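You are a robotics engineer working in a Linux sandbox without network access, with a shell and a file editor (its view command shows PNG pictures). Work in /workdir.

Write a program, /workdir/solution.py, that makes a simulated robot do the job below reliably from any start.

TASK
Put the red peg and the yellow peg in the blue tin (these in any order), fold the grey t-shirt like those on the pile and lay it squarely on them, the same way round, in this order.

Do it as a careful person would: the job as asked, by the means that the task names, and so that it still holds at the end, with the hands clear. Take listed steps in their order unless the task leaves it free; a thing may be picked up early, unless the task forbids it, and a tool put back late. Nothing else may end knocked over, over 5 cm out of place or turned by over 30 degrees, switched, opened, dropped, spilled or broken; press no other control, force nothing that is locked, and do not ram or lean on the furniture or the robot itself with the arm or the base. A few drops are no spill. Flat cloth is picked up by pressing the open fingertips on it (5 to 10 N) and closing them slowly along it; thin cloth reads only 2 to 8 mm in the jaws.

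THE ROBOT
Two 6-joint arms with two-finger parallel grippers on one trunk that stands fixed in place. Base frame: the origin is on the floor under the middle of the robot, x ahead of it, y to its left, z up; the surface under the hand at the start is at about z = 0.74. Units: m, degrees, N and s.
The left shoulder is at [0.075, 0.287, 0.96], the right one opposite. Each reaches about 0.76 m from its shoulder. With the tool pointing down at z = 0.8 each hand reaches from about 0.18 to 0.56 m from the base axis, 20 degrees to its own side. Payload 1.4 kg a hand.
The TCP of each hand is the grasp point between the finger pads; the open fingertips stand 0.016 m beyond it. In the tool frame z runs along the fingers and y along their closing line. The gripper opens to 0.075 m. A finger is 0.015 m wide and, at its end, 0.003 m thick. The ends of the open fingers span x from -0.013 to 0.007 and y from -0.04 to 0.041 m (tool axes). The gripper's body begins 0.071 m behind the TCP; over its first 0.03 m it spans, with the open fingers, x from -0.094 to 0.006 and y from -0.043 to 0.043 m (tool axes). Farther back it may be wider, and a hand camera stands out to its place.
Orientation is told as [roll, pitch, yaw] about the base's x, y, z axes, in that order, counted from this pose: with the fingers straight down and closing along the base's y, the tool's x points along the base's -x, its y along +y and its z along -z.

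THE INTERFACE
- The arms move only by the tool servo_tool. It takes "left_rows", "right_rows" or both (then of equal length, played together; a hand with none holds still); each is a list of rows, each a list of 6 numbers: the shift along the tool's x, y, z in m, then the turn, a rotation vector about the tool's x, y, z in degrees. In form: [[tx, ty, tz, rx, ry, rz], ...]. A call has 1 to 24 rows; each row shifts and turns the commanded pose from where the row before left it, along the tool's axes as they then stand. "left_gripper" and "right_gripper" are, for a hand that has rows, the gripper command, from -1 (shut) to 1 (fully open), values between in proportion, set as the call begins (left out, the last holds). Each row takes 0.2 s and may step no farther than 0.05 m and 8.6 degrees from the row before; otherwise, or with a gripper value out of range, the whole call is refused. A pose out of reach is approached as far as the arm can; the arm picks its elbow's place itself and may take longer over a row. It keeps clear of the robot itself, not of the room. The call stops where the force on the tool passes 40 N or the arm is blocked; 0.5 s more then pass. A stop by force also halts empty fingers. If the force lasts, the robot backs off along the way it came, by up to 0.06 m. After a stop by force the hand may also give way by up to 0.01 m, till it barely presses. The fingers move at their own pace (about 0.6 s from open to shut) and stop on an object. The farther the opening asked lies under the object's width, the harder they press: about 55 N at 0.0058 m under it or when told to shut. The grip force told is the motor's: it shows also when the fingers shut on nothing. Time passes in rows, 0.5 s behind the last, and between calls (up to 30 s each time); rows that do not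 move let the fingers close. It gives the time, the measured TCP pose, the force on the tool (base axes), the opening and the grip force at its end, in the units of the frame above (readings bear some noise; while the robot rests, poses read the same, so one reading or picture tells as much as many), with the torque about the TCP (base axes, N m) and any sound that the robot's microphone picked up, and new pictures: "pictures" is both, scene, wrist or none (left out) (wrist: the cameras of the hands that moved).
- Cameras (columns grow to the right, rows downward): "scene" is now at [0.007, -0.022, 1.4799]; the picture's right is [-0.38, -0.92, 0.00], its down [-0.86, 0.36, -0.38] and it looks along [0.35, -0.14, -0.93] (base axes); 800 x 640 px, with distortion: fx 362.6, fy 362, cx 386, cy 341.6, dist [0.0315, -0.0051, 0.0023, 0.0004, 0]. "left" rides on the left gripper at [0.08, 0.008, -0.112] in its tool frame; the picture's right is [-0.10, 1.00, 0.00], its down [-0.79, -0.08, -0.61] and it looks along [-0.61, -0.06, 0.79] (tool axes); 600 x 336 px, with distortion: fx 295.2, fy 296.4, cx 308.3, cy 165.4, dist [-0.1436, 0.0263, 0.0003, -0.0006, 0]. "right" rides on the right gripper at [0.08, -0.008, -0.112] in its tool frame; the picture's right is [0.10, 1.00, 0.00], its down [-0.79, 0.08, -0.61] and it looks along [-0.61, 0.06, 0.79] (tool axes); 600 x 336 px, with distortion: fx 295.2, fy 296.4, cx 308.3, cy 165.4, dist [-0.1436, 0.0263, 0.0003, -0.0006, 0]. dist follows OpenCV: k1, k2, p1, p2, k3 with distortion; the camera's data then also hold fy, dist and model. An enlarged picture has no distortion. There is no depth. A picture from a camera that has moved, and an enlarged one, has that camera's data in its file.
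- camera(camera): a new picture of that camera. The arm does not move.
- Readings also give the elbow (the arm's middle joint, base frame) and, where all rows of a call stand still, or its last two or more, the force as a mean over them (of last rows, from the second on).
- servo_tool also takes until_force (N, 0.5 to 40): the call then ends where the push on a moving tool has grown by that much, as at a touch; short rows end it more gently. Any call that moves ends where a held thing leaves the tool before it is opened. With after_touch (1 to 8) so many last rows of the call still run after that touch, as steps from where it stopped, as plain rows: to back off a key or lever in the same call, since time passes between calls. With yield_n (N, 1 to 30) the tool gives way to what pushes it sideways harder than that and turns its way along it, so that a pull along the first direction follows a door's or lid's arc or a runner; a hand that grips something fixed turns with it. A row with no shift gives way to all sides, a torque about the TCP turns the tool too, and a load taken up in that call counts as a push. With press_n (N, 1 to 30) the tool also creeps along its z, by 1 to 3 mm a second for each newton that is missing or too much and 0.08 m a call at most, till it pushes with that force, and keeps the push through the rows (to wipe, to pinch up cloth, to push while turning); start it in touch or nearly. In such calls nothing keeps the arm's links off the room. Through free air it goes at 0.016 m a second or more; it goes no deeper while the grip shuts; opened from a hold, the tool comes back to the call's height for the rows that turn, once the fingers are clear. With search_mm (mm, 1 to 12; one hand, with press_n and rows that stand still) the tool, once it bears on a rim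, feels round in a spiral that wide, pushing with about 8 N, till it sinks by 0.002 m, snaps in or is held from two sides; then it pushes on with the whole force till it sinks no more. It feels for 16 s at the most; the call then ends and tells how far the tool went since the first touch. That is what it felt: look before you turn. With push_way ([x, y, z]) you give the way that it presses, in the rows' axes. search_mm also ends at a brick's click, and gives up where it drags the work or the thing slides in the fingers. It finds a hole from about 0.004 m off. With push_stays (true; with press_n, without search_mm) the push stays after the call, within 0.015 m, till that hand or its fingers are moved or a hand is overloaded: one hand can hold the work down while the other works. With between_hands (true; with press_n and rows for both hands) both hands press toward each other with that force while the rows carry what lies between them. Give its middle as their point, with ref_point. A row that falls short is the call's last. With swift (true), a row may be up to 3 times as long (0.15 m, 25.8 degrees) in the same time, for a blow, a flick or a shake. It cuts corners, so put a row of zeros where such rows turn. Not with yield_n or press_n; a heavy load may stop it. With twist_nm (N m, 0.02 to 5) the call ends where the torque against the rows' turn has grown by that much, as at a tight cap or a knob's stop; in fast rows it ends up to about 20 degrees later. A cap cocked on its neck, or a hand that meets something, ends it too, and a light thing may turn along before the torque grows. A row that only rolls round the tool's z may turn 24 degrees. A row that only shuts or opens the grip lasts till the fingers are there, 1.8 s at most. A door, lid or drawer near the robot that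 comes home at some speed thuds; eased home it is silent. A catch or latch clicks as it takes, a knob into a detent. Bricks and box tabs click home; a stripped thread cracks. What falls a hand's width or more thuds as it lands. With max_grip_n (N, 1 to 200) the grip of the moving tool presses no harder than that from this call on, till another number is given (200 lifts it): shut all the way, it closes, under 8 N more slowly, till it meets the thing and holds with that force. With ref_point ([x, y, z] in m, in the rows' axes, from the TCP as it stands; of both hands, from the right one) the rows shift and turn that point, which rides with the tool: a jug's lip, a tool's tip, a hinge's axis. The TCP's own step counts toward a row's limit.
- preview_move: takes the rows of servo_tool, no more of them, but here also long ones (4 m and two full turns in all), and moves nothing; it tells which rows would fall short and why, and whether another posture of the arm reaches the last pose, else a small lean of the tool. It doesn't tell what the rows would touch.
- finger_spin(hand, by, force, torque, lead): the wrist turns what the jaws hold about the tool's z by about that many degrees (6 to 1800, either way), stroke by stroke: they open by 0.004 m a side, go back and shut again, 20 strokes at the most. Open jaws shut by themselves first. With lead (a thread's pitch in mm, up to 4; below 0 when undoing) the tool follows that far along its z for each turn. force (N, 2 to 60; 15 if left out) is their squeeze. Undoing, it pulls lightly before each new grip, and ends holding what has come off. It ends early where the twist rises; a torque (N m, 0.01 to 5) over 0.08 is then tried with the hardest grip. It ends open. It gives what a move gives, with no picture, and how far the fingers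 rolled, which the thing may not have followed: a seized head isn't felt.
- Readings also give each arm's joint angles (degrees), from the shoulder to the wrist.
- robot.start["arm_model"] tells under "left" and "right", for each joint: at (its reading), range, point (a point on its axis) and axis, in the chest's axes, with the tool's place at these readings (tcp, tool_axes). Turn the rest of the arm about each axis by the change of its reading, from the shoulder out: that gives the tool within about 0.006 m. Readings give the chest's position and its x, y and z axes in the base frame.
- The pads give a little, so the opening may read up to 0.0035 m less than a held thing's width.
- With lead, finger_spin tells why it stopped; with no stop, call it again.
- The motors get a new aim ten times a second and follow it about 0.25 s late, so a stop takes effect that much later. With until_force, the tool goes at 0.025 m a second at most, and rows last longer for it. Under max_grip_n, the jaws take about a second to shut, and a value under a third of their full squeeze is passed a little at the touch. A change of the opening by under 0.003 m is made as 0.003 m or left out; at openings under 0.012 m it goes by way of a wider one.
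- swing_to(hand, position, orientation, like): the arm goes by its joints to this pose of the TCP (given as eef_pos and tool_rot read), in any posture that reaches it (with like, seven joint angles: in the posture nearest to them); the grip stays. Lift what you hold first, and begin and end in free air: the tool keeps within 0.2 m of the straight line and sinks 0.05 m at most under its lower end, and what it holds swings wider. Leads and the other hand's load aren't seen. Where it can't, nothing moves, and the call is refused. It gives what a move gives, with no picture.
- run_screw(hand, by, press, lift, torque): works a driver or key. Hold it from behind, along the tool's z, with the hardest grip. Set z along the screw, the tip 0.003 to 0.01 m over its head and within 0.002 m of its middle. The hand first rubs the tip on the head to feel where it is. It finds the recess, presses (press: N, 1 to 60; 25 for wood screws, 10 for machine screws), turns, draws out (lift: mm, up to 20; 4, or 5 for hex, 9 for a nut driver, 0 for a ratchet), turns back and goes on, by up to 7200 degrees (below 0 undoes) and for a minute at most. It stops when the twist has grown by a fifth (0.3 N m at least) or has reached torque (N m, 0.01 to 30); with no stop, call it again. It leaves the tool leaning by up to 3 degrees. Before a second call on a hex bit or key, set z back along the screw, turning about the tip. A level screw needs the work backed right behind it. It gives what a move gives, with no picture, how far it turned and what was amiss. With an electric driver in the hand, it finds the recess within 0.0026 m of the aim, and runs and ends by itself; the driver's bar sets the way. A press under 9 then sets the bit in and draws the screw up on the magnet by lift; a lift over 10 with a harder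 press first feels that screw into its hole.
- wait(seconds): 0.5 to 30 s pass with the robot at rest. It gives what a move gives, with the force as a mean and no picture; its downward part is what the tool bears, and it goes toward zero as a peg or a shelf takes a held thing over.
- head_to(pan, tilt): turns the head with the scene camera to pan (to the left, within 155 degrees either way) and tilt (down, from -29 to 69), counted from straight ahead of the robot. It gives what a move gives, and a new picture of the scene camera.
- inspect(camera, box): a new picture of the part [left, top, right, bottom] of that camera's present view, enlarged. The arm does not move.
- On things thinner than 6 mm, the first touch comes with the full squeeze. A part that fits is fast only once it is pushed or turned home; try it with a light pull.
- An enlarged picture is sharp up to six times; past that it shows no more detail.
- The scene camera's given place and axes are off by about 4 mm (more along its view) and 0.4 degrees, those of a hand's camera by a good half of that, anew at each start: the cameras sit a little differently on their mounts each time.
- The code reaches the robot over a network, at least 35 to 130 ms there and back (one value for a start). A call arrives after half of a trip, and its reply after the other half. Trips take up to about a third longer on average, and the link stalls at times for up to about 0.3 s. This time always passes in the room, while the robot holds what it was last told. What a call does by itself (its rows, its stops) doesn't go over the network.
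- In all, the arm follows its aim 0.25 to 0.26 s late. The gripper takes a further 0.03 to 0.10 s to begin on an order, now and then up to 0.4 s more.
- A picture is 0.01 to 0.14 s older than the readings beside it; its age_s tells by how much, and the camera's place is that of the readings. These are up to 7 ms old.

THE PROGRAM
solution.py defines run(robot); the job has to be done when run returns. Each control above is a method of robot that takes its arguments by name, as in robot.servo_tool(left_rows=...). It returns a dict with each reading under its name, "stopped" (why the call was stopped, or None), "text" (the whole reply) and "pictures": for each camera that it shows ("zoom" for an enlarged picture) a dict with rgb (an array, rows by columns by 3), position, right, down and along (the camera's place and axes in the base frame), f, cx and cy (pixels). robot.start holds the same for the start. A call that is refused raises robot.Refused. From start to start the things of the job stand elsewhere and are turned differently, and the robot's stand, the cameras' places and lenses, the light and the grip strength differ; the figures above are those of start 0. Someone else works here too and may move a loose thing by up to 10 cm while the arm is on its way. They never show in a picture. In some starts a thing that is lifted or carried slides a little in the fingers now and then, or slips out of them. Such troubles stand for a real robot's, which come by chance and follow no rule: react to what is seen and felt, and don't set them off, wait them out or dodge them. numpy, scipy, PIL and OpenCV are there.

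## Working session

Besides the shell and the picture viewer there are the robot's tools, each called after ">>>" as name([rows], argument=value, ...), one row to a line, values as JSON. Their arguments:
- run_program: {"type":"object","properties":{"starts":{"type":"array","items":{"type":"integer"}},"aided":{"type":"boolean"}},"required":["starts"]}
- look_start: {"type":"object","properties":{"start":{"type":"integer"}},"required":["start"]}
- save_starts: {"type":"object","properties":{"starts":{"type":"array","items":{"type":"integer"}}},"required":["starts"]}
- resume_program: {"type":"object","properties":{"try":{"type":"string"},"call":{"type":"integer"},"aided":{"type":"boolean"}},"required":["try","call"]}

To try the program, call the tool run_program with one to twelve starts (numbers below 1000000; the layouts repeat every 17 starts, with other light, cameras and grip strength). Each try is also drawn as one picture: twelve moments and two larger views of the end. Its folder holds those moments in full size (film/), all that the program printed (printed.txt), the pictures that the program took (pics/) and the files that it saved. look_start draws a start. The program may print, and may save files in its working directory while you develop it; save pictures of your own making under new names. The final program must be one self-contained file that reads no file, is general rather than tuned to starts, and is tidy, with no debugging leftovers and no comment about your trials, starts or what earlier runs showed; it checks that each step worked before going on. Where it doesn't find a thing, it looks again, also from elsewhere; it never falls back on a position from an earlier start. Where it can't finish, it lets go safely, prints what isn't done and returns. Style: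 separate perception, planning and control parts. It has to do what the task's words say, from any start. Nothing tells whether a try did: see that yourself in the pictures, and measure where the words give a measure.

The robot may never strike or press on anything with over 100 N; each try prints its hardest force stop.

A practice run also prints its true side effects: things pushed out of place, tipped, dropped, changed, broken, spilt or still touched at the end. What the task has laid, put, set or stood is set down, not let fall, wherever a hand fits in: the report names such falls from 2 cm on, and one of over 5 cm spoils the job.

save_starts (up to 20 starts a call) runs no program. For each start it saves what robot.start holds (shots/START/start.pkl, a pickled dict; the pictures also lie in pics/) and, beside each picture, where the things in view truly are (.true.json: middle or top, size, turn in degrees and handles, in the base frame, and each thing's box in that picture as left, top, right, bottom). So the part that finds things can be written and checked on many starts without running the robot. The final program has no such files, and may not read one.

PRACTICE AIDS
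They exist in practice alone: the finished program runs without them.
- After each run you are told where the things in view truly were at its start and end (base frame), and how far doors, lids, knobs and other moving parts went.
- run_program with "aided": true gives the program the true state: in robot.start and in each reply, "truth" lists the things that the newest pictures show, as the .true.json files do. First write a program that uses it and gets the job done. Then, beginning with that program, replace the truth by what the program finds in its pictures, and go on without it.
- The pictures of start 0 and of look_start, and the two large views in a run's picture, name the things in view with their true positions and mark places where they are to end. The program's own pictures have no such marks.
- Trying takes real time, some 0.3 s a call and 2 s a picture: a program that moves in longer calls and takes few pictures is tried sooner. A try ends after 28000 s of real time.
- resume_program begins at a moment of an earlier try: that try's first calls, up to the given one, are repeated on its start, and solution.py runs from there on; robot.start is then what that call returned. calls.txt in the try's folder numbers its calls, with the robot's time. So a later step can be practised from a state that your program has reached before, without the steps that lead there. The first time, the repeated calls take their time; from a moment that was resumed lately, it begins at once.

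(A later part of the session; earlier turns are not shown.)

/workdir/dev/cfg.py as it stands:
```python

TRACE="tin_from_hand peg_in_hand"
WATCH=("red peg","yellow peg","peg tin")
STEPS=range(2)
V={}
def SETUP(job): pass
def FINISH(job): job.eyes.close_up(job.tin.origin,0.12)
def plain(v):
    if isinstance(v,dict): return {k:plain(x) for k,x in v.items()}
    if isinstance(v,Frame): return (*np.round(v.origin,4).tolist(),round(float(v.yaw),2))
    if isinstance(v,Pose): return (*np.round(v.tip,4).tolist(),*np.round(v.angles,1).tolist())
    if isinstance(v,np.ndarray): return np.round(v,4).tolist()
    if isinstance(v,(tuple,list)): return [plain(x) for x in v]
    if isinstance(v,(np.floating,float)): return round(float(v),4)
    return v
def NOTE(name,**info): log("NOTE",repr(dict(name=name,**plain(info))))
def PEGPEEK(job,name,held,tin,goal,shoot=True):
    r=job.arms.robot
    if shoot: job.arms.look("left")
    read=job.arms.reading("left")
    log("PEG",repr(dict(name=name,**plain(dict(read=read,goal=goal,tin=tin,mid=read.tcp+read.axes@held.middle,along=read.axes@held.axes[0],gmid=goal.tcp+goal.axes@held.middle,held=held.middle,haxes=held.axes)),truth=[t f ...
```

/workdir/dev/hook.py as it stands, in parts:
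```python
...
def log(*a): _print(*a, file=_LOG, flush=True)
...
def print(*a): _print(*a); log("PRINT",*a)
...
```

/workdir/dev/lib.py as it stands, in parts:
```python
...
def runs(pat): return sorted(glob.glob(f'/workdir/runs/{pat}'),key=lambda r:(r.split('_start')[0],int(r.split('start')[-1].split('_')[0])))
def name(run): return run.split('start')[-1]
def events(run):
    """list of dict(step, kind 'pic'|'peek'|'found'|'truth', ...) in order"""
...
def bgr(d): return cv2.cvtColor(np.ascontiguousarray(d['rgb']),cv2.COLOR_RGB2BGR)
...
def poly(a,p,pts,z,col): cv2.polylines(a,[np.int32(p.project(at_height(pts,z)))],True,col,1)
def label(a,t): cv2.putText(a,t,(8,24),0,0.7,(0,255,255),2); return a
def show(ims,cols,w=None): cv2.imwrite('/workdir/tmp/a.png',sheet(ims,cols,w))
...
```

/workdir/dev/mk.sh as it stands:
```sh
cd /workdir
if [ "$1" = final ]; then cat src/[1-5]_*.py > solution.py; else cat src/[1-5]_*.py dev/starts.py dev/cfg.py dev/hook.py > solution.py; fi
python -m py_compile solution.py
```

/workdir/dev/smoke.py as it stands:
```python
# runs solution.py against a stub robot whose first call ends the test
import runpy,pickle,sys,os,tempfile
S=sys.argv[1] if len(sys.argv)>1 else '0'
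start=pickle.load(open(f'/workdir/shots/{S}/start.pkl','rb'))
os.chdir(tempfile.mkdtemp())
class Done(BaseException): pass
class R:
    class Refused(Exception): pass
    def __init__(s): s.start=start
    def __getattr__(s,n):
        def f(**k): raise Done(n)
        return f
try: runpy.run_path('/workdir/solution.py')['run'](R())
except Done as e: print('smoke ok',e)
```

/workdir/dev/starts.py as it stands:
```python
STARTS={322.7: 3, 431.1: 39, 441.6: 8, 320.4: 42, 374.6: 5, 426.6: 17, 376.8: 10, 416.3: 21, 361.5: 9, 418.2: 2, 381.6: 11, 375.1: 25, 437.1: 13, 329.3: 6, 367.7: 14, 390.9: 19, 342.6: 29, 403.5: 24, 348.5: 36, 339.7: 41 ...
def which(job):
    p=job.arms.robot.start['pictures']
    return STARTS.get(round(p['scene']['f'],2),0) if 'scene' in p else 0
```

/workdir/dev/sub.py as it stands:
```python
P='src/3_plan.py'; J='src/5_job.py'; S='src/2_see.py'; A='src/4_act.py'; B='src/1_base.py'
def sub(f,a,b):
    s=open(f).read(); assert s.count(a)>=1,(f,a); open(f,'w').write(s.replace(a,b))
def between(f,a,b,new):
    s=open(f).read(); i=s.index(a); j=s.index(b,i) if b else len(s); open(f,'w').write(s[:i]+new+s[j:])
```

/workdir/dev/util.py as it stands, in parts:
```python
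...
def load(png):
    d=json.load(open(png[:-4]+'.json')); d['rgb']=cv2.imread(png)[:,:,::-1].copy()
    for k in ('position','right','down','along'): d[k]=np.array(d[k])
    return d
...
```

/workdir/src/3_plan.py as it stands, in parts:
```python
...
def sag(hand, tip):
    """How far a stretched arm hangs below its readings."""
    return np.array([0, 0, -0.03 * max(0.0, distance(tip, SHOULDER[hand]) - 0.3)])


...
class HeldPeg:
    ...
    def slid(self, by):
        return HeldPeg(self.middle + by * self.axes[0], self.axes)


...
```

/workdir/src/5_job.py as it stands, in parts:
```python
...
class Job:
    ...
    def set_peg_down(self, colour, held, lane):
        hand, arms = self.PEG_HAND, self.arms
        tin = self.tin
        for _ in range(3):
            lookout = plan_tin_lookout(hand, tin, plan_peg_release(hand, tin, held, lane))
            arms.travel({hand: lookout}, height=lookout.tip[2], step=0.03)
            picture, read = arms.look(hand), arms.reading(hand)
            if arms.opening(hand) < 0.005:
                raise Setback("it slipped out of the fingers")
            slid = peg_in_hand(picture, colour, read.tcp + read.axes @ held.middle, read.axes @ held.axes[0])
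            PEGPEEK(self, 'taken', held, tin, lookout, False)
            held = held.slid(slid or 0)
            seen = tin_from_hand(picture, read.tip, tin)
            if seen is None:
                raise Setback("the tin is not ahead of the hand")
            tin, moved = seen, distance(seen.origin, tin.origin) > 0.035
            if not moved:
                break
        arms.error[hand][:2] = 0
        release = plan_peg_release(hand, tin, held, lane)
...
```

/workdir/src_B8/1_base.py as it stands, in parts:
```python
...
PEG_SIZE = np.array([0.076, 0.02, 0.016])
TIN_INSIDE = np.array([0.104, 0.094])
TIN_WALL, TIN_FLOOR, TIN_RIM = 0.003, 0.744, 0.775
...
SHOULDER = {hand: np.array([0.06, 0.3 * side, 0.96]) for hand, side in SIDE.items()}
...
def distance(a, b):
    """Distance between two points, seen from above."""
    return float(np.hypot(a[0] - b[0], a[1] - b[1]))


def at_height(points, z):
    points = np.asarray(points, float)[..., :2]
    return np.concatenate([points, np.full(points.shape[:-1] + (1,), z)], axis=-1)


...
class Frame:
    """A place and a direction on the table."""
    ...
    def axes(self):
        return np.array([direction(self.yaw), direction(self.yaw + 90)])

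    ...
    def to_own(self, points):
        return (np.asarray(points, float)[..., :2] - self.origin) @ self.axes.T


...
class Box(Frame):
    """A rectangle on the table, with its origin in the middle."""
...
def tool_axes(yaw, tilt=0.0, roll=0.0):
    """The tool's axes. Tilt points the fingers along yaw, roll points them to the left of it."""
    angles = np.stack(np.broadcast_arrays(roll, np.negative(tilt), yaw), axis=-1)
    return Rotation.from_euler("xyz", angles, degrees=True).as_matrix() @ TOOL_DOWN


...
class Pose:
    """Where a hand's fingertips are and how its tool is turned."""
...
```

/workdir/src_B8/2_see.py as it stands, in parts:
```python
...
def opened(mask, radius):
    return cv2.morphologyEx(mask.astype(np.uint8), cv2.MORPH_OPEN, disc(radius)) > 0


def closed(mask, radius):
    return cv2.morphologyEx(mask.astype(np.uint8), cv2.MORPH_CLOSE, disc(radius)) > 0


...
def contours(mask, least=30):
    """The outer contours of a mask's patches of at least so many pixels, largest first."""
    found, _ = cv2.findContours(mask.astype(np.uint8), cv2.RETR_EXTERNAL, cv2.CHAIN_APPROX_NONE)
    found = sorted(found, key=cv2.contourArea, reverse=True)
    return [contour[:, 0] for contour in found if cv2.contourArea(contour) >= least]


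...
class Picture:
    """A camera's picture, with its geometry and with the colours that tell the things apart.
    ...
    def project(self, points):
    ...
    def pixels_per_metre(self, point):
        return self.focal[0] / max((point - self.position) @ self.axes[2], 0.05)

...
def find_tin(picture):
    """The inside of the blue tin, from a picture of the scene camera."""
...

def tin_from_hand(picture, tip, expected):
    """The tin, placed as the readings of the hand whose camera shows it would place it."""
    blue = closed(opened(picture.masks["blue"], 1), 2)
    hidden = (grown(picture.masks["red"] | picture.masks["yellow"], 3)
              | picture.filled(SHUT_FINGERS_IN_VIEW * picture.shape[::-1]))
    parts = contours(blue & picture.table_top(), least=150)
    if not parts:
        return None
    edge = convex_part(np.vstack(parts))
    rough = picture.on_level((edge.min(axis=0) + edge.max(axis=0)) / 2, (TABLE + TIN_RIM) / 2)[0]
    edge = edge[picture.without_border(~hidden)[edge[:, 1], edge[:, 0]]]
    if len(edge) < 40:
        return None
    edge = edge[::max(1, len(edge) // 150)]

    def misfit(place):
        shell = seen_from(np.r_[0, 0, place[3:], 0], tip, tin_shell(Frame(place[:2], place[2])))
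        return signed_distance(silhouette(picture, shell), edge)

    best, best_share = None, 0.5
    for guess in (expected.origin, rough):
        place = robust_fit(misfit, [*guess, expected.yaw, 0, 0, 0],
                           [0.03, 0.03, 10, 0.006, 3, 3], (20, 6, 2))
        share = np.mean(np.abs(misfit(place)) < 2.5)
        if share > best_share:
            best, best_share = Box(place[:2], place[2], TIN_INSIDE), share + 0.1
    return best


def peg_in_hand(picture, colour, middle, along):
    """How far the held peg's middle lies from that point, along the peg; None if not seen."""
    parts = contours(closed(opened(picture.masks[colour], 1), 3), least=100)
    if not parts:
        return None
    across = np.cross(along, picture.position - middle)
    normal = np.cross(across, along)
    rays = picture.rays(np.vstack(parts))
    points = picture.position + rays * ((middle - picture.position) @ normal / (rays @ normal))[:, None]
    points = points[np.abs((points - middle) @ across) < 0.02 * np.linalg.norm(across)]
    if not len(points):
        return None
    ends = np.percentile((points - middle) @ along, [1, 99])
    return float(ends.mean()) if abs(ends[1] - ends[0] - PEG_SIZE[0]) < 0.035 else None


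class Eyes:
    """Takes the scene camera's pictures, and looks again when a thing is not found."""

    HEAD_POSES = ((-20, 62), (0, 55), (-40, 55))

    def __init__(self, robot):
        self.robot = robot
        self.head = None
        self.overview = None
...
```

```bash
cd /workdir && sed -n 14,40p runs/051_start3/log.txt | cut -c1-200; cat runs/051_start3/calls.txt | sed -n 10,24p | cut -c1-400; ls runs/051_start3/pics | head -30; cat runs/051_start3/pics/*_left.json | head -60 | tr -d '\n ' | cut -c1-1500
```

```text
      d l[ 2. -0. -0.]
 10   15.4 servo l4 [0.319 0.134 0.744] [-86.  22.   0.] F[-1.  0.  2.] w40.0 g0 P 
      d l[ 1. -2. -3.]
 11   16.3 servo l2 [0.318 0.134 0.742] [-86.  22.   0.] F[-0.  2.  4.] w40.0 g0 P 
 12   17.1 servo l1 [0.32  0.133 0.744] [-86.  23.   1.] F[ 1. -0. -2.] w40.0 g0 
      d l[ 1. -1. -2.]
 13   18.0 servo l1 [0.319 0.134 0.744] [-86.  23.   1.] F[ 2. -0.  0.] w16.1 g52 
 14   22.8 servo l20 [0.582 0.301 0.821] [-6. 25. -1.] F[-4.  0.  0.] w16.1 g52 
      d l[-0.  1.  2.]
 15    0.0 camer pic:left 
   > peg_in_hand: -0.0054359870152018465
PEG {'name': 'taken', 'read': (0.5821, 0.3007, 0.8205, -6.1, 25.5, -0.6), 'goal': (0.5822, 0.2998, 0.81, -5.8, 25.0, -0.0), 'tin': (0.6618, 0.2918, -4.95), 'mid': [0.5782, 0.3011, 0.8269], 'along': [0
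   > tin_from_hand: Box([0.6624 0.2922],-2.1,[0.104 0.094])
 16   24.6 servo l4 [0.672 0.309 0.807] [-1. 29.  0.] F[-4.  0.  3.] w16.1 g52 
      d l[5. 0. 3.]
 17    0.0 camer pic:left 
PEG {'name': 'above', 'read': (0.6718, 0.3085, 0.8068, -0.9, 29.1, 0.4), 'goal': (0.667, 0.3082, 0.7535, -0.7, 28.0, -0.0), 'tin': (0.6624, 0.2922, -2.09), 'mid': [0.6623, 0.3086, 0.8129], 'along': [0
 18   26.0 servo l4 [0.656 0.308 0.761] [-0. 26.  0.] F[ 1. -0. -1.] w16.1 g52 
      d l[-11.  -0.  -4.]
 19   26.8 servo l1 [0.672 0.309 0.765] [-0. 29.  0.] F[-5. -0.  0.] w16.1 g52 
      d l[5. 1. 0.]
 20    0.0 camer pic:left 
PEG {'name': 'release', 'read': (0.6718, 0.309, 0.7652, -0.2, 28.7, 0.1), 'goal': (0.667, 0.3082, 0.7535, -0.7, 28.0, -0.0), 'tin': (0.6624, 0.2922, -2.09), 'mid': [0.6624, 0.3089, 0.7713], 'along': [
 21   27.8 servo l1 [0.667 0.309 0.758] [-0. 28.  0.] F[ 6. -0. -2.] w28.1 g0 
 22   29.0 servo l3 [0.668 0.309 0.813] [-0. 29. -0.] F[ 1.  0. -1.] w28.1 g0 
      d l[5. 1. 1.]
 23   31.7 servo l11 [0.578 0.302 0.882] [-6. 24.  0.] F[ 4. -0. -0.] w28.1 g0 
10 15.4 s servo_tool
11 16.3 s servo_tool
12 17.1 s servo_tool
13 18.0 s servo_tool
14 22.8 s servo_tool
15 22.8 s camera
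16 24.6 s servo_tool
17 24.6 s camera
18 26.0 s servo_tool
19 26.8 s servo_tool
20 26.8 s camera
21 27.8 s servo_tool
22 29.0 s servo_tool
23 31.7 s servo_tool
24 35.9 s servo_tool
000_left.json
000_left.png
000_right.json
000_right.png
000_scene.json
000_scene.png
004_scene.json
004_scene.png
005_zoom.json
005_zoom.png
006_zoom.json
006_zoom.png
007_zoom.json
007_zoom.png
010_left.json
010_left.png
018_left.json
018_left.png
021_left.json
021_left.png
024_left.json
024_left.png
030_zoom.json
030_zoom.png
031_zoom.json
031_zoom.png
032_zoom.json
032_zoom.png
033_zoom.json
033_zoom.png
{"position":[0.2991,0.2345,1.0643],"right":[0.1069,0.9943,-0.007],"down":[0.7827,-0.0797,0.6172],"along":[0.6131,-0.0715,-0.7867],"f":295.2,"cx":308.3,"cy":165.4,"fy":296.4,"dist":[-0.1436,0.0263,0.0003,-0.0006,0],"model":"radial","age_s":0.091}{"position":[0.3083,0.2745,0.8828],"right":[0.9997,-0.0039,0.0263],"down":[-0.0246,-0.513,0.858],"along":[0.0102,-0.8584,-0.5129],"f":295.2,"cx":308.3,"cy":165.4,"fy":296.4,"dist":[-0.1436,0.0263,0.0003,-0.0006,0],"model":"radial","age_s":0.08}{"position":[0.4534,0.3229,0.905],"right":[0.1967,0.9799,0.0316],"down":[0.4375,-0.1165,0.8917],"along":[0.8774,-0.1616,-0.4516],"f":295.2,"cx":308.3,"cy":165.4,"fy":296.4,"dist":[-0.1436,0.0263,0.0003,-0.0006,0],"model":"radial","age_s":0.086}{"position":[0.538,0.3171,0.8848],"right":[0.0963,0.9939,0.0536],"down":[0.3841,-0.0869,0.9192],"along":[0.9182,-0.0678,-0.3902],"f":295.2,"cx":308.3,"cy":165.4,"fy":296.4,"dist":[-0.1436,0.0263,0.0003,-0.0006,0],"model":"radial","age_s":0.07}{"position":[0.5378,0.3169,0.843],"right":[0.0888,0.995,0.0465],"down":[0.3933,-0.0779,0.916],"along":[0.9151,-0.063,-0.3983],"f":295.2,"cx":308.3,"cy":165.4,"fy":296.4,"dist":[-0.1436,0.0263,0.0003,-0.0006,0],"model":"radial","age_s":0.081}{"position":[0.4106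,0.2722,0.8847],"right":[0.9961,-0.086,0.0211],"down":[-0.0622,-0.5104,0.8577],"along":[-0.0629,-0.8556,-0.5138],"f":295.2,"cx":308.3,"cy":165.4,"fy":296.4,"dist":[-0.1436,0.0263,0.0003,-0.0006,0],"model":"radial","age_s":0.073}{"position":[0.4563,0.3204,0.9041],"
```

```bash
cd /workdir && cat > tmp/v.py <<'E'
exec(open('/workdir/dev/lib.py').read())
ims=[]
for s in (3,12,10,11):
    r=f'runs/051_start{s}'
    ev=[e for e in events(r) if e['cam']=='left']
    for st in '01':
        es=[e for e in ev if e['step']==st]
        i=[k for k,e in enumerate(es) if any('peg_in_hand' in f for f in e['found'])][0]
        if (s,st) in ((3,'0'),(12,'0'),(10,'1'),(11,'1')):
            for e in es[i:i+3]: ims.append(label(bgr(load(e['file'])),f"{s} {st}"))
show(ims,3,600)
E
python tmp/v.py
```

```text
(no output)
```

View /workdir/tmp/a.png

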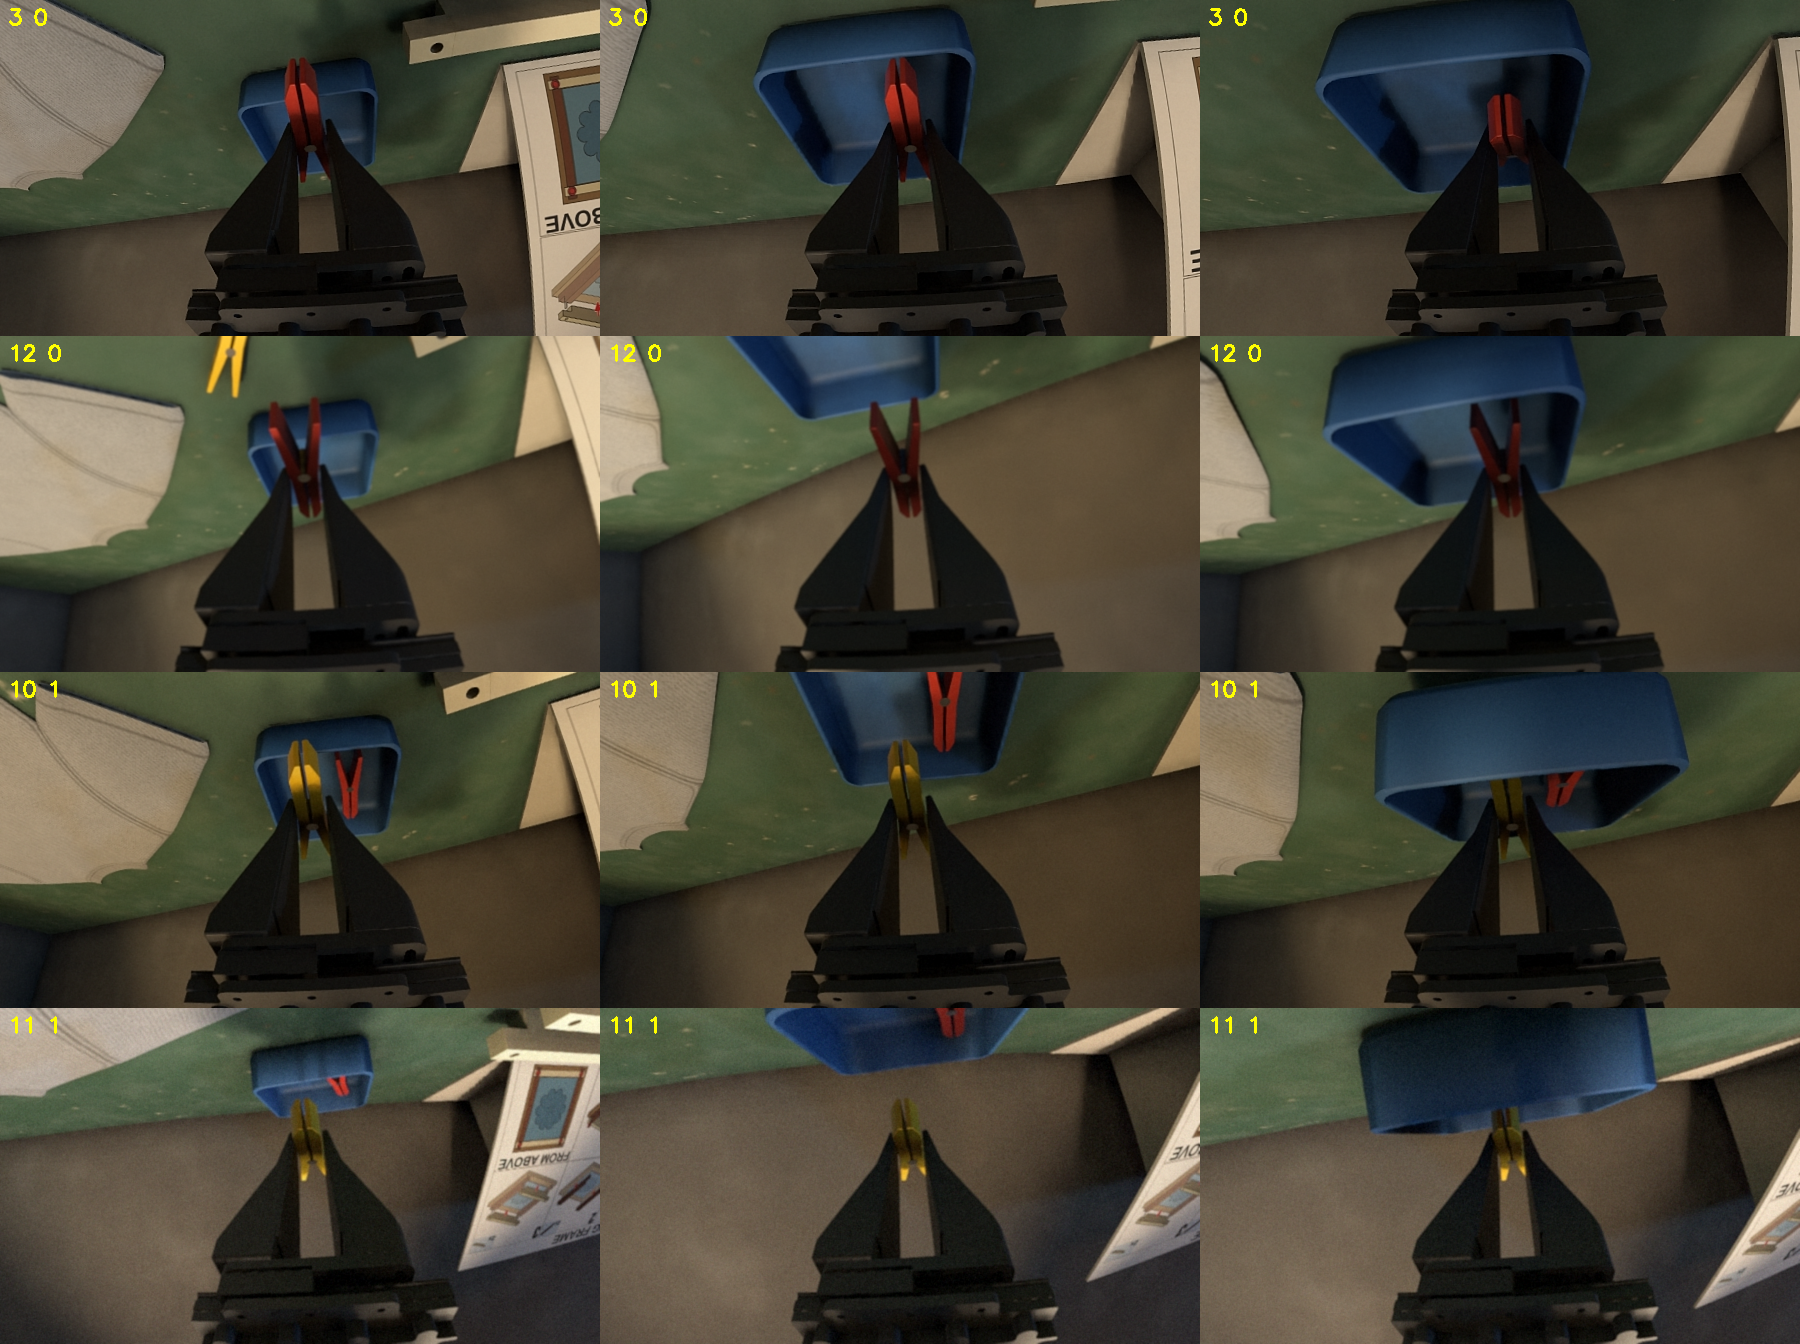

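```bash
cd /workdir && cat >> dev/cfg.py <<'E'
STEPS=range(1)
_PP=PEGPEEK
def PEGPEEK(job,name,held,tin,goal,shoot=True):
    _PP(job,name,held,tin,goal,shoot)
    if name=="above":
        for i in range(3): _PP(job,name+"+",held,tin,goal)
        for i in range(3):
            job.arms.reply=job.arms.robot.wait(seconds=0.5); _PP(job,name+"W",held,tin,goal)
E
sh dev/mk.sh; python dev/smoke.py 7
```

```text
smoke ok servo_tool
```

>>> run_program(starts=[3,12,16], aided=true)

```text
start 3: the program ran to its end; ended at 40 s after 36 calls; force stops 0; side effects: none; picture: runs/052_start3/film.png
truly, at the start (base frame, m): red peg middle [0.313, 0.151, 0.748], turned -85.0 degrees; peg tin top [0.655, 0.287, 0.744], turned -95.0 degrees; yellow peg middle [0.406, 0.149, 0.748], turned -92.0 degrees; grey t-shirt middle [0.444, -0.08, 0.742], its own corners (two of the hem, then the upper outer ends) [[0.184, -0.262, 0.742], [0.184, 0.102, 0.743], [0.571, 0.195, 0.743], [0.571, -0.355, 0.743]], the middle of its top edge [0.668, -0.08, 0.742], 100% lying open; hessian middle [0.332, 0.434, 0.759], its own corners [[0.314, 0.543, 0.743], [0.346, 0.446, 0.743], [0.417, 0.336, 0.743], [0.229, 0.419, 0.743]], 35% lying open; short fence middle [0.53, 0.47, 0.758], turned -90.0 degrees; blue tin middle [0.655, 0.287, 0.757], turned -95.0 degrees; short fence middle [0.58, 0.47, 0.758], turned -90.0 degrees
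truly, at the end (base frame, m): red peg middle [0.654, 0.305, 0.752], turned 0.0 degrees; peg tin top [0.655, 0.287, 0.744], turned -95.0 degrees; yellow peg middle [0.406, 0.149, 0.748], turned -92.0 degrees; grey t-shirt middle [0.444, -0.08, 0.742], its own corners (two of the hem, then the upper outer ends) [[0.184, -0.262, 0.742], [0.184, 0.102, 0.743], [0.571, 0.195, 0.743], [0.571, -0.355, 0.743]], the middle of its top edge [0.668, -0.08, 0.742], 100% lying open; hessian middle [0.332, 0.434, 0.759], its own corners [[0.314, 0.543, 0.743], [0.346, 0.446, 0.743], [0.417, 0.336, 0.743], [0.229, 0.419, 0.743]], 35% lying open; folded grey t-shirt middle [0.34, -0.455, 0.771], turned -88.0 degrees; folded grey t-shirt middle [0.349, -0.461, 0.75], turned -91.0 degrees; short fence middle [0.53, 0.47, 0.758], turned -90.0 degrees; short fence middle [0.58, 0.47, 0.758], turned -90.0 degrees

start 12: the program ran to its end; ended at 38 s after 35 calls; force stops 0; side effects: none; picture: runs/052_start12/film.png
truly, at the start (base frame, m): red peg middle [0.316, 0.176, 0.748], turned -164.0 degrees; peg tin top [0.668, 0.206, 0.744], turned -114.0 degrees; yellow peg middle [0.539, 0.223, 0.748], turned -51.0 degrees; grey t-shirt middle [0.444, -0.13, 0.742], its own corners (two of the hem, then the upper outer ends) [[0.184, -0.312, 0.742], [0.184, 0.052, 0.743], [0.571, 0.145, 0.743], [0.571, -0.405, 0.743]], the middle of its top edge [0.668, -0.13, 0.742], 100% lying open; hessian middle [0.332, 0.384, 0.759], its own corners [[0.314, 0.493, 0.743], [0.346, 0.396, 0.743], [0.417, 0.286, 0.743], [0.229, 0.369, 0.743]], 35% lying open; long fence middle [0.495, 0.685, 0.759], turned -90.0 degrees; long fence middle [0.545, 0.685, 0.758],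 turned -90.0 degrees; short fence middle [0.53, 0.42, 0.758], turned -90.0 degrees; short fence middle [0.58, 0.42, 0.758], turned -90.0 degrees
truly, at the end (base frame, m): red peg middle [0.68, 0.218, 0.752], turned 165.0 degrees; peg tin top [0.668, 0.206, 0.744], turned -114.0 degrees; yellow peg middle [0.539, 0.223, 0.748], turned -51.0 degrees; grey t-shirt middle [0.444, -0.13, 0.742], its own corners (two of the hem, then the upper outer ends) [[0.184, -0.312, 0.742], [0.184, 0.052, 0.743], [0.571, 0.145, 0.743], [0.571, -0.405, 0.743]], the middle of its top edge [0.668, -0.13, 0.742], 100% lying open; hessian middle [0.332, 0.384, 0.759], its own corners [[0.314, 0.493, 0.743], [0.346, 0.396, 0.743], [0.417, 0.286, 0.743], [0.229, 0.369, 0.743]], 35% lying open; folded grey t-shirt middle [0.341, -0.513, 0.771], turned -79.0 degrees; folded grey t-shirt middle [0.355, -0.512, 0.75], turned -82.0 degrees; short fence middle [0.53, 0.42, 0.758], turned -90.0 degrees; short fence middle [0.58, 0.42, 0.758], turned -90.0 degrees; long fence middle [0.495, 0.685, 0.759], turned -90.0 degrees

start 16: the program ran to its end; ended at 36 s after 35 calls; force stops 0; side effects: none; picture: runs/052_start16/film.png
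truly, at the start (base frame, m): red peg middle [0.305, 0.068, 0.748], turned -100.0 degrees; peg tin top [0.618, 0.17, 0.744], turned -74.0 degrees; yellow peg middle [0.429, 0.077, 0.748], turned -94.0 degrees; grey t-shirt middle [0.444, -0.18, 0.742], its own corners (two of the hem, then the upper outer ends) [[0.184, -0.362, 0.742], [0.184, 0.002, 0.743], [0.571, 0.095, 0.743], [0.571, -0.455, 0.743]], the middle of its top edge [0.668, -0.18, 0.742], 100% lying open; hessian middle [0.332, 0.334, 0.759], its own corners [[0.314, 0.443, 0.743], [0.346, 0.346, 0.743], [0.417, 0.236, 0.743], [0.229, 0.319, 0.743]], 35% lying open; blue tin middle [0.618, 0.17, 0.757], turned -74.0 degrees
truly, at the end (base frame, m): red peg middle [0.607, 0.183, 0.752], turned 15.0 degrees; peg tin top [0.618, 0.17, 0.744], turned -74.0 degrees; yellow peg middle [0.429, 0.077, 0.748], turned -94.0 degrees; grey t-shirt middle [0.444, -0.18, 0.742], its own corners (two of the hem, then the upper outer ends) [[0.184, -0.362, 0.742], [0.184, 0.002, 0.743], [0.571, 0.095, 0.743], [0.571, -0.455, 0.743]], the middle of its top edge [0.668, -0.18, 0.742], 100% lying open; hessian middle [0.332, 0.334, 0.759], its own corners [[0.314, 0.443, 0.743], [0.346, 0.346, 0.743], [0.417, 0.236, 0.743], [0.229, 0.319, 0.743]], 35% lying open; short fence middle [0.53, 0.37, 0.758], turned -90.0 degrees; folded grey t-shirt middle [0.383, -0.576, 0.771], turned -83.0 degrees; folded grey t-shirt middle [0.397, -0.578, 0.75], turned -86.0 degrees; short fence middle [0.58, 0.37, 0.758], turned -90.0 degrees; long fence middle [0.495, 0.635, 0.759], turned -90.0 degrees; long fence middle [0.545, 0.635, 0.758], turned -90.0 degrees
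```

```bash
cd /workdir && python dev/pegs.py '052_start*' | cut -c1-170; grep -A3 -B1 -i "wait\|camera" runs/052_start3/calls.txt | tr '\n' ';' | cut -c1-900
```

```text
  3 r taken    far 0.60 goal [-84.  -0.] read [-85.   3.] true [-84.   7.] err [0. 4.] z 0.817 0.830 0.826 tilt 26 pegpitch 3 T 3 yawerr -1 vs tin -2 slid -0.0056
  3 r above    far 0.60 goal [-5. 16.] read [-0. 17.] true [-14.  20.] err [-14.   3.] z 0.760 0.813 0.784 tilt 29 pegpitch 7 T 3 yawerr -2 vs tin 3 
  3 r above+   far 0.60 goal [-5. 16.] read [-0. 17.] true [-15.  20.] err [-15.   3.] z 0.760 0.813 0.784 tilt 29 pegpitch 7 T 2 yawerr -2 vs tin 3 
  3 r above+   far 0.60 goal [-5. 16.] read [-0. 17.] true [-15.  19.] err [-15.   2.] z 0.760 0.813 0.786 tilt 29 pegpitch 7 T 2 yawerr -2 vs tin 3 
  3 r above+   far 0.60 goal [-5. 16.] read [-0. 17.] true [-15.  19.] err [-15.   2.] z 0.760 0.813 0.787 tilt 29 pegpitch 7 T 2 yawerr -2 vs tin 3 
  3 r aboveW   far 0.60 goal [-5. 16.] read [-8. 17.] true [-6. 20.] err [2. 3.] z 0.760 0.806 0.800 tilt 27 pegpitch 5 T 5 yawerr -2 vs tin 3 
  3 r aboveW   far 0.60 goal [-5. 16.] read [-8. 17.] true [-6. 20.] err [2. 3.] z 0.760 0.806 0.800 tilt 27 pegpitch 5 T 5 yawerr -2 vs tin 3 
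  3 r aboveW   far 0.60 goal [-5. 16.] read [-8. 17.] true [-6. 20.] err [2. 3.] z 0.760 0.806 0.800 tilt 27 pegpitch 5 T 5 yawerr -2 vs tin 3 
  3 r release  far 0.60 goal [-5. 16.] read [-6. 16.] true [-2. 20.] err [4. 4.] z 0.760 0.766 0.761 tilt 28 pegpitch 5 T 5 yawerr -1 vs tin 3 
 12 r taken    far 0.62 goal [-85.   1.] read [-84.   2.] true [-98.  -5.] err [-14.  -7.] z 0.817 0.829 0.828 tilt 25 pegpitch 6 T 6 yawerr 1 vs tin 1 slid -0.0022
 12 r above    far 0.62 goal [-5. 16.] read [-6. 15.] true [ 4. 18.] err [10.  3.] z 0.766 0.814 0.820 tilt 33 pegpitch 15 T 15 yawerr 1 vs tin 0 
 12 r above+   far 0.62 goal [-5. 16.] read [-6. 15.] true [ 2. 17.] err [8. 2.] z 0.766 0.814 0.816 tilt 33 pegpitch 15 T 14 yawerr 1 vs tin 0 
 12 r above+   far 0.62 goal [-5. 16.] read [-6. 15.] true [-0. 17.] err [5. 2.] z 0.766 0.814 0.813 tilt 33 pegpitch 15 T 13 yawerr 1 vs tin 0 
 12 r above+   far 0.62 goal [-5. 16.] read [-6. 15.] true [-3. 16.] err [3. 1.] z 0.766 0.814 0.810 tilt 33 pegpitch 15 T 13 yawerr 1 vs tin 0 
 12 r aboveW   far 0.62 goal [-5. 16.] read [-8. 14.] true [-4. 16.] err [4. 2.] z 0.766 0.810 0.808 tilt 33 pegpitch 14 T 13 yawerr 1 vs tin 0 
 12 r aboveW   far 0.62 goal [-5. 16.] read [-8. 14.] true [-4. 16.] err [4. 2.] z 0.766 0.810 0.809 tilt 33 pegpitch 14 T 13 yawerr 1 vs tin 0 
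 12 r aboveW   far 0.62 goal [-5. 16.] read [-8. 14.] true [-4. 16.] err [4. 2.] z 0.766 0.811 0.809 tilt 33 pegpitch 14 T 13 yawerr 1 vs tin 0 
 12 r release  far 0.62 goal [-5. 16.] read [-3. 16.] true [ 4. 17.] err [7. 1.] z 0.766 0.778 0.778 tilt 34 pegpitch 15 T 14 yawerr -0 vs tin 0 
 16 r taken    far 0.57 goal [-58.   0.] read [-58.  -0.] true [-74.   6.] err [-17.   6.] z 0.816 0.826 0.822 tilt 15 pegpitch -3 T 5 yawerr -1 vs tin -1 slid -0.0015
 16 r above    far 0.57 goal [-5. 16.] read [-7. 17.] true [-20.  22.] err [-13.   5.] z 0.759 0.809 0.796 tilt 22 pegpitch 4 T 3 yawerr -2 vs tin 0 
 16 r above+   far 0.57 goal [-5. 16.] read [-7. 17.] true [-18.  22.] err [-12.   5.] z 0.759 0.809 0.798 tilt 22 pegpitch 4 T 3 yawerr -2 vs tin 0 
 16 r above+   far 0.57 goal [-5. 16.] read [-7. 17.] true [-18.  20.] err [-11.   3.] z 0.759 0.809 0.799 tilt 22 pegpitch 4 T 3 yawerr -2 vs tin 0 
 16 r above+   far 0.57 goal [-5. 16.] read [-7. 17.] true [-17.  20.] err [-10.   3.] z 0.759 0.809 0.801 tilt 22 pegpitch 4 T 3 yawerr -2 vs tin 0 
 16 r aboveW   far 0.57 goal [-5. 16.] read [-6. 17.] true [-14.  19.] err [-8.  2.] z 0.759 0.811 0.804 tilt 22 pegpitch 4 T 3 yawerr -1 vs tin 0 
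 16 r aboveW   far 0.57 goal [-5. 16.] read [-6. 17.] true [-14.  19.] err [-8.  2.] z 0.759 0.811 0.804 tilt 22 pegpitch 4 T 3 yawerr -1 vs tin 0 
 16 r aboveW   far 0.57 goal [-5. 16.] read [-6. 17.] true [-14.  19.] err [-8.  2.] z 0.759 0.811 0.804 tilt 22 pegpitch 4 T 3 yawerr -1 vs tin 0 
 16 r release  far 0.57 goal [-5. 16.] read [-6. 17.] true [-12.  17.] err [-6.  0.] z 0.759 0.769 0.767 tilt 22 pegpitch 4 T 20 yawerr -1 vs tin -1 
7 12.6 s servo_tool;8 12.7 s camera;9 13.9 s servo_tool;10 15.4 s servo_tool;11 16.3 s servo_tool;--;14 23.0 s servo_tool;15 23.0 s camera;16 24.8 s servo_tool;17 24.8 s camera;18 24.9 s camera;19 25.0 s camera;20 25.0 s camera;21 26.1 s wait;22 26.2 s camera;23 27.3 s wait;24 27.3 s camera;25 28.4 s wait;26 28.4 s camera;27 29.6 s servo_tool;28 30.4 s servo_tool;29 30.4 s camera;30 31.4 s servo_tool;31 32.7 s servo_tool;32 35.5 s servo_tool;
```

```bash
cd /workdir && cat > tmp/v.py <<'E'
exec(open('/workdir/dev/lib.py').read())
ims=[]
for r in ['runs/051_start1','runs/051_start11','runs/050_start39','runs/051_start16','runs/051_start8','runs/051_start2']:
    ev=[e for e in events(r) if e['cam']=='zoom' and e['step'] in('1','end')]
    if r.startswith('runs/050'): ev=[e for e in ev if e['step']=='1']
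    e=ev[-1]; d=load(e['file']); p=Picture(d); a=bgr(d)
    t=find_tin(p)
    if t is None: ims.append(a); continue
    poly(a,p,t.polygon,TIN_RIM,(0,255,0))
    c=p.project(at_height(t.origin,0.76)).astype(int); h=int(0.1*p.pixels_per_metre(at_height(t.origin,0.76)))
    a=a[max(0,c[1]-h):c[1]+h,max(0,c[0]-h):c[0]+h]
    ims.append(label(cv2.resize(a,(500,500)),r[5:]))
show(ims,3,500)
def near_end(picture,colour,middle,axes):
    along,up=axes[0],axes[2]
    parts = contours(closed(opened(picture.masks[colour], 1), 3), least=100)
    if not parts: return None
    base=middle-up*PEG_SIZE[2]/2
    rays = picture.rays(np.vstack(parts))
    points = picture.position + rays * ((base - picture.position) @ up / (rays @ up))[:, None]
    own=(points-base)@axes.T
    own=own[(np.abs(own[:,1])<0.02)&(np.abs(own[:,0])<0.1)]
    return np.percentile(own[:,0],1)+PEG_SIZE[0]/2
for r in runs('051_start*'):
    ev=[e for e in events(r) if any('peg_in_hand' in f for f in e['found'])]
    P=[eval(l[4:]) for l in open(r+'/log.txt') if l.startswith("PEG {'name': 'taken")]
    for e,d in zip(ev,P):
        read=Pose(np.array(d['read'][:3]),tool_axes(*d['read'][3:])); col='red' if e['step']=='0' else 'yellow'
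        print(name(r),col,[f for f in e['found'] if 'peg_in' in f][0][13:20],round(near_end(Picture(load(e['file'])),col,np.array(d['mid']),np.array(d['haxes'])@read.axes.T),4),np.round(d['held'],3))
E
python tmp/v.py
```

```text
1 red -0.0001 -0.0034 [ 0.001 -0.     0.01 ]
1 yellow -0.0214 -0.0078 [ 0.001 -0.     0.012]
2 red -0.0009 0.0012 [-0.016 -0.     0.024]
2 yellow None -0.0031 [-0.016 -0.     0.024]
3 red -0.0054 -0.0072 [-0.    -0.     0.012]
3 yellow -0.0214 -0.0065 [-0.001 -0.     0.012]
5 red -0.0072 -0.0079 [-0.002  0.     0.01 ]
5 yellow -0.0195 -0.0058 [-0.001 -0.     0.011]
7 red None 0.0007 [-0.01   0.     0.018]
7 yellow 0.00161 -0.0012 [-0.009 -0.     0.018]
8 red None -0.0159 [-0.02  -0.     0.026]
8 yellow None -0.0188 [-0.02  -0.     0.027]
10 red -0.0019 -0.0007 [-0.002 -0.     0.011]
10 yellow -0.0215 -0.002 [-0.002 -0.     0.011]
11 red 0.00187 -0.0015 [-0.011  0.     0.02 ]
11 yellow -0.0114 -0.0074 [-0.012 -0.     0.019]
12 red -0.0025 0.0001 [0.001 0.    0.012]
12 yellow -0.0036 -0.0024 [-0.001 -0.     0.012]
13 red 0.00158 -0.0011 [-0.008 -0.     0.015]
13 yellow 0.00190 -0.0018 [-0.008 -0.     0.017]
16 red -9.3241 -0.0072 [-0.    -0.     0.012]
16 yellow -0.0230 -0.0093 [-0.002  0.     0.012]
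39 red -0.0034 -0.0053 [-0.003 -0.     0.009]
39 yellow -0.0175 -0.0072 [-0.002  0.     0.011]
```

View /workdir/tmp/a.png

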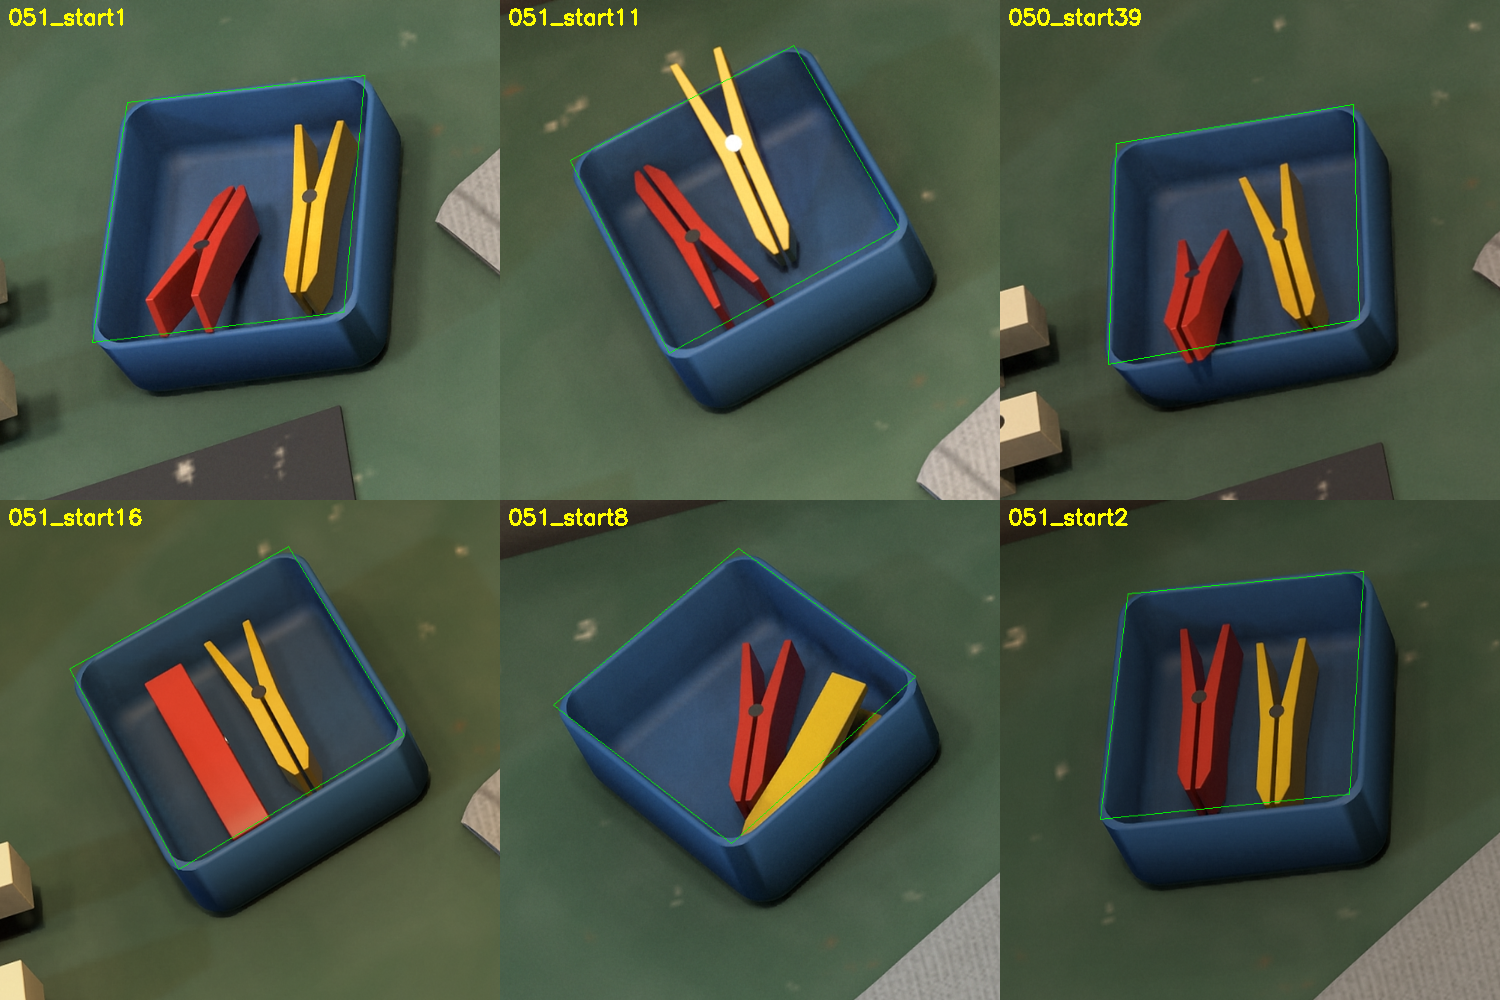

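```bash
cd /workdir && cat > tmp/e.py <<'E'
exec(open('dev/sub.py').read())
between(S,"def peg_in_hand(","class Eyes:",'''def peg_in_hand(picture, colour, middle, axes):
    """How far the held peg has slid from where it is thought to be, by its end nearer the camera.

    The fingers hide and shade the other end. The axes are the peg's: along, across and up.
    """
    parts = contours(closed(opened(picture.masks[colour], 1), 3), least=100)
    if not parts:
        return 0.0
    rays, underside = picture.rays(np.vstack(parts)), middle - PEG_SIZE[2] / 2 * axes[2]
    points = picture.position + rays * ((underside - picture.position) @ axes[2] / (rays @ axes[2]))[:, None]
    along, across, _ = axes @ (points - underside).T
    along = along[(np.abs(across) < 0.02) & (np.abs(along) < PEG_SIZE[0])]
    return float(np.percentile(along, 1) + PEG_SIZE[0] / 2) if len(along) > 20 else 0.0


''')
sub(J,"read.axes @ held.axes[0])","held.axes @ read.axes.T)")
sub(J,"held.slid(slid or 0)","held.slid(slid)")
E
python tmp/e.py
cat > tmp/v.py <<'E'
exec(open('/workdir/dev/lib.py').read())
import inspect
src=open('src/2_see.py').read(); src=src[src.index('def tin_from_hand'):src.index('def peg_in_hand')]
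V={'now':src,
 'fade1':src.replace("edge)\n\n    best","edge) + 1\n\n    best"),
 'fade2':src.replace("edge)\n\n    best","edge) + 2\n\n    best"),
 'sag':src.replace("expected.yaw, 0, 0, 0]","expected.yaw, sag('left',tip)[2], 0, 0]"),
 'wide':src.replace("0.006, 3, 3]","0.012, 3, 3]"),
 'wide+f1':src.replace("0.006, 3, 3]","0.012, 3, 3]").replace("edge)\n\n    best","edge) + 1\n\n    best"),}
print(list(V))
for r in sorted(runs('051_start*'),key=lambda r:0):
    ev=[e for e in events(r) if any('peg_in_hand' in f for f in e['found'])]
    P=[eval(l[4:]) for l in open(r+'/log.txt') if l.startswith("PEG {'name': 'taken")]
    for e,d in zip(ev,P):
        read=Pose(np.array(d['read'][:3]),tool_axes(*d['read'][3:])); col='red' if e['step']=='0' else 'yellow'
        p=Picture(load(e['file'])); ax=np.array(d['haxes'])@read.axes.T
        mid=np.array(d['mid'])+ax[0]*peg_in_hand(p,col,np.array(d['mid']),ax)
        T={t['name']:t for t in d['truth']}; F=Frame(np.zeros(2),d['read'][3])
        tru=np.array(T[col+' peg']['centre'][:2])-T['peg tin']['top'][:2]; o=[]
        for k,s in V.items():
            exec(s); t=tin_from_hand(p,read.tip,Box(np.array(d['tin'][:2]),d['tin'][2],TIN_INSIDE))
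            o.append(str(np.round(1000*F.to_own(tru-(mid[:2]-t.origin)))) if t else 'None')
        print(f"{name(r):>3} {col[0]} {distance(T['peg tin']['top'],SHOULDER['left']):.2f} dz {1000*(T[col+' peg']['centre'][2]-mid[2]):3.0f}",*[f'{x:12s}' for x in o])
E
python tmp/v.py | sort -k3
```

```text
['now', 'fade1', 'fade2', 'sag', 'wide', 'wide+f1']
  5 y 0.53 dz  -3 [3. 2.]      [2. 2.]      [1. 3.]      [4. 2.]      [4. 2.]      [2. 2.]     
 39 y 0.54 dz  -2 [1. 2.]      [-0.  3.]    [-2.  3.]    [2. 2.]      [2. 2.]      [0. 2.]     
 39 r 0.54 dz  -3 [-0.  2.]    [-2.  2.]    [-4.  3.]    [-0.  2.]    [-0.  2.]    [-2.  2.]   
  5 r 0.54 dz  -4 [2. 1.]      [0. 1.]      [-2.  2.]    [2. 1.]      [2. 1.]      [0. 1.]     
  1 r 0.56 dz  -0 [ 1. -4.]    [-1. -4.]    [-3. -3.]    [ 2. -4.]    [ 1. -4.]    [-1. -4.]   
  1 y 0.56 dz  -5 [ 5. -5.]    [ 2. -4.]    [ 0. -4.]    [ 5. -5.]    [ 5. -5.]    [ 2. -4.]   
 16 r 0.57 dz  -3 [-0.  2.]    [-2.  2.]    [-5.  2.]    [0. 2.]      [0. 2.]      [-2.  2.]   
 16 y 0.57 dz  -5 [3. 4.]      [0. 4.]      [-3.  4.]    [3. 4.]      [4. 4.]      [1. 4.]     
 10 r 0.58 dz   0 [5. 2.]      [2. 2.]      [-1.  2.]    [6. 2.]      [5. 2.]      [2. 2.]     
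 10 y 0.58 dz  -1 [7. 2.]      [4. 2.]      [2. 2.]      [7. 2.]      [7. 2.]      [4. 2.]     
  3 r 0.60 dz  -4 [8. 4.]      [5. 4.]      [1. 4.]      [9. 4.]      [8. 4.]      [5. 4.]     
  3 y 0.60 dz  -4 [9. 5.]      [6. 5.]      [3. 5.]      [9. 5.]      [9. 5.]      [6. 5.]     
 12 r 0.62 dz  -0 [4. 1.]      [0. 1.]      [-3.  1.]    [5. 1.]      [4. 1.]      [0. 1.]     
 12 y 0.62 dz  -4 [7. 1.]      [3. 1.]      [0. 1.]      [7. 1.]      [7. 1.]      [3. 1.]     
 13 r 0.65 dz   0 [6. 7.]      [2. 7.]      [-2.  7.]    [7. 7.]      [6. 7.]      [2. 7.]     
 13 y 0.65 dz   1 [8. 7.]      [3. 7.]      [-2.  7.]    [8. 7.]      [8. 7.]      [3. 7.]     
  7 y 0.67 dz   1 [ 3. -1.]    [-2. -1.]    [-6. -0.]    [ 6. -0.]    [ 3. -1.]    [-1. -0.]   
  7 r 0.67 dz   2 [ 1. -0.]    [-4. -0.]    [-9.  0.]    [2. 0.]      [ 1. -0.]    [-4.  0.]   
 11 y 0.68 dz   0 [23.  9.]    [18.  9.]    [13.  9.]    [23.  9.]    [23.  9.]    [18.  9.]   
 11 r 0.68 dz   4 [13.  9.]    [8. 9.]      [3. 9.]      [13.  9.]    [13.  9.]    [8. 9.]     
  2 y 0.71 dz -10 [5. 5.]      [0. 5.]      [-4.  5.]    [5. 5.]      [5. 5.]      [0. 5.]     
  2 r 0.71 dz -13 [19.  5.]    [14.  5.]    [10.  6.]    [16.  5.]    [17.  5.]    [12.  5.]   
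  8 r 0.75 dz  -7 [11. -7.]    [ 6. -7.]    [ 1. -6.]    [11. -7.]    [11. -7.]    [ 6. -7.]   
  8 y 0.75 dz  -9 [11. -8.]    [ 5. -7.]    [-0. -7.]    [10. -8.]    [10. -8.]    [ 5. -7.]   
```

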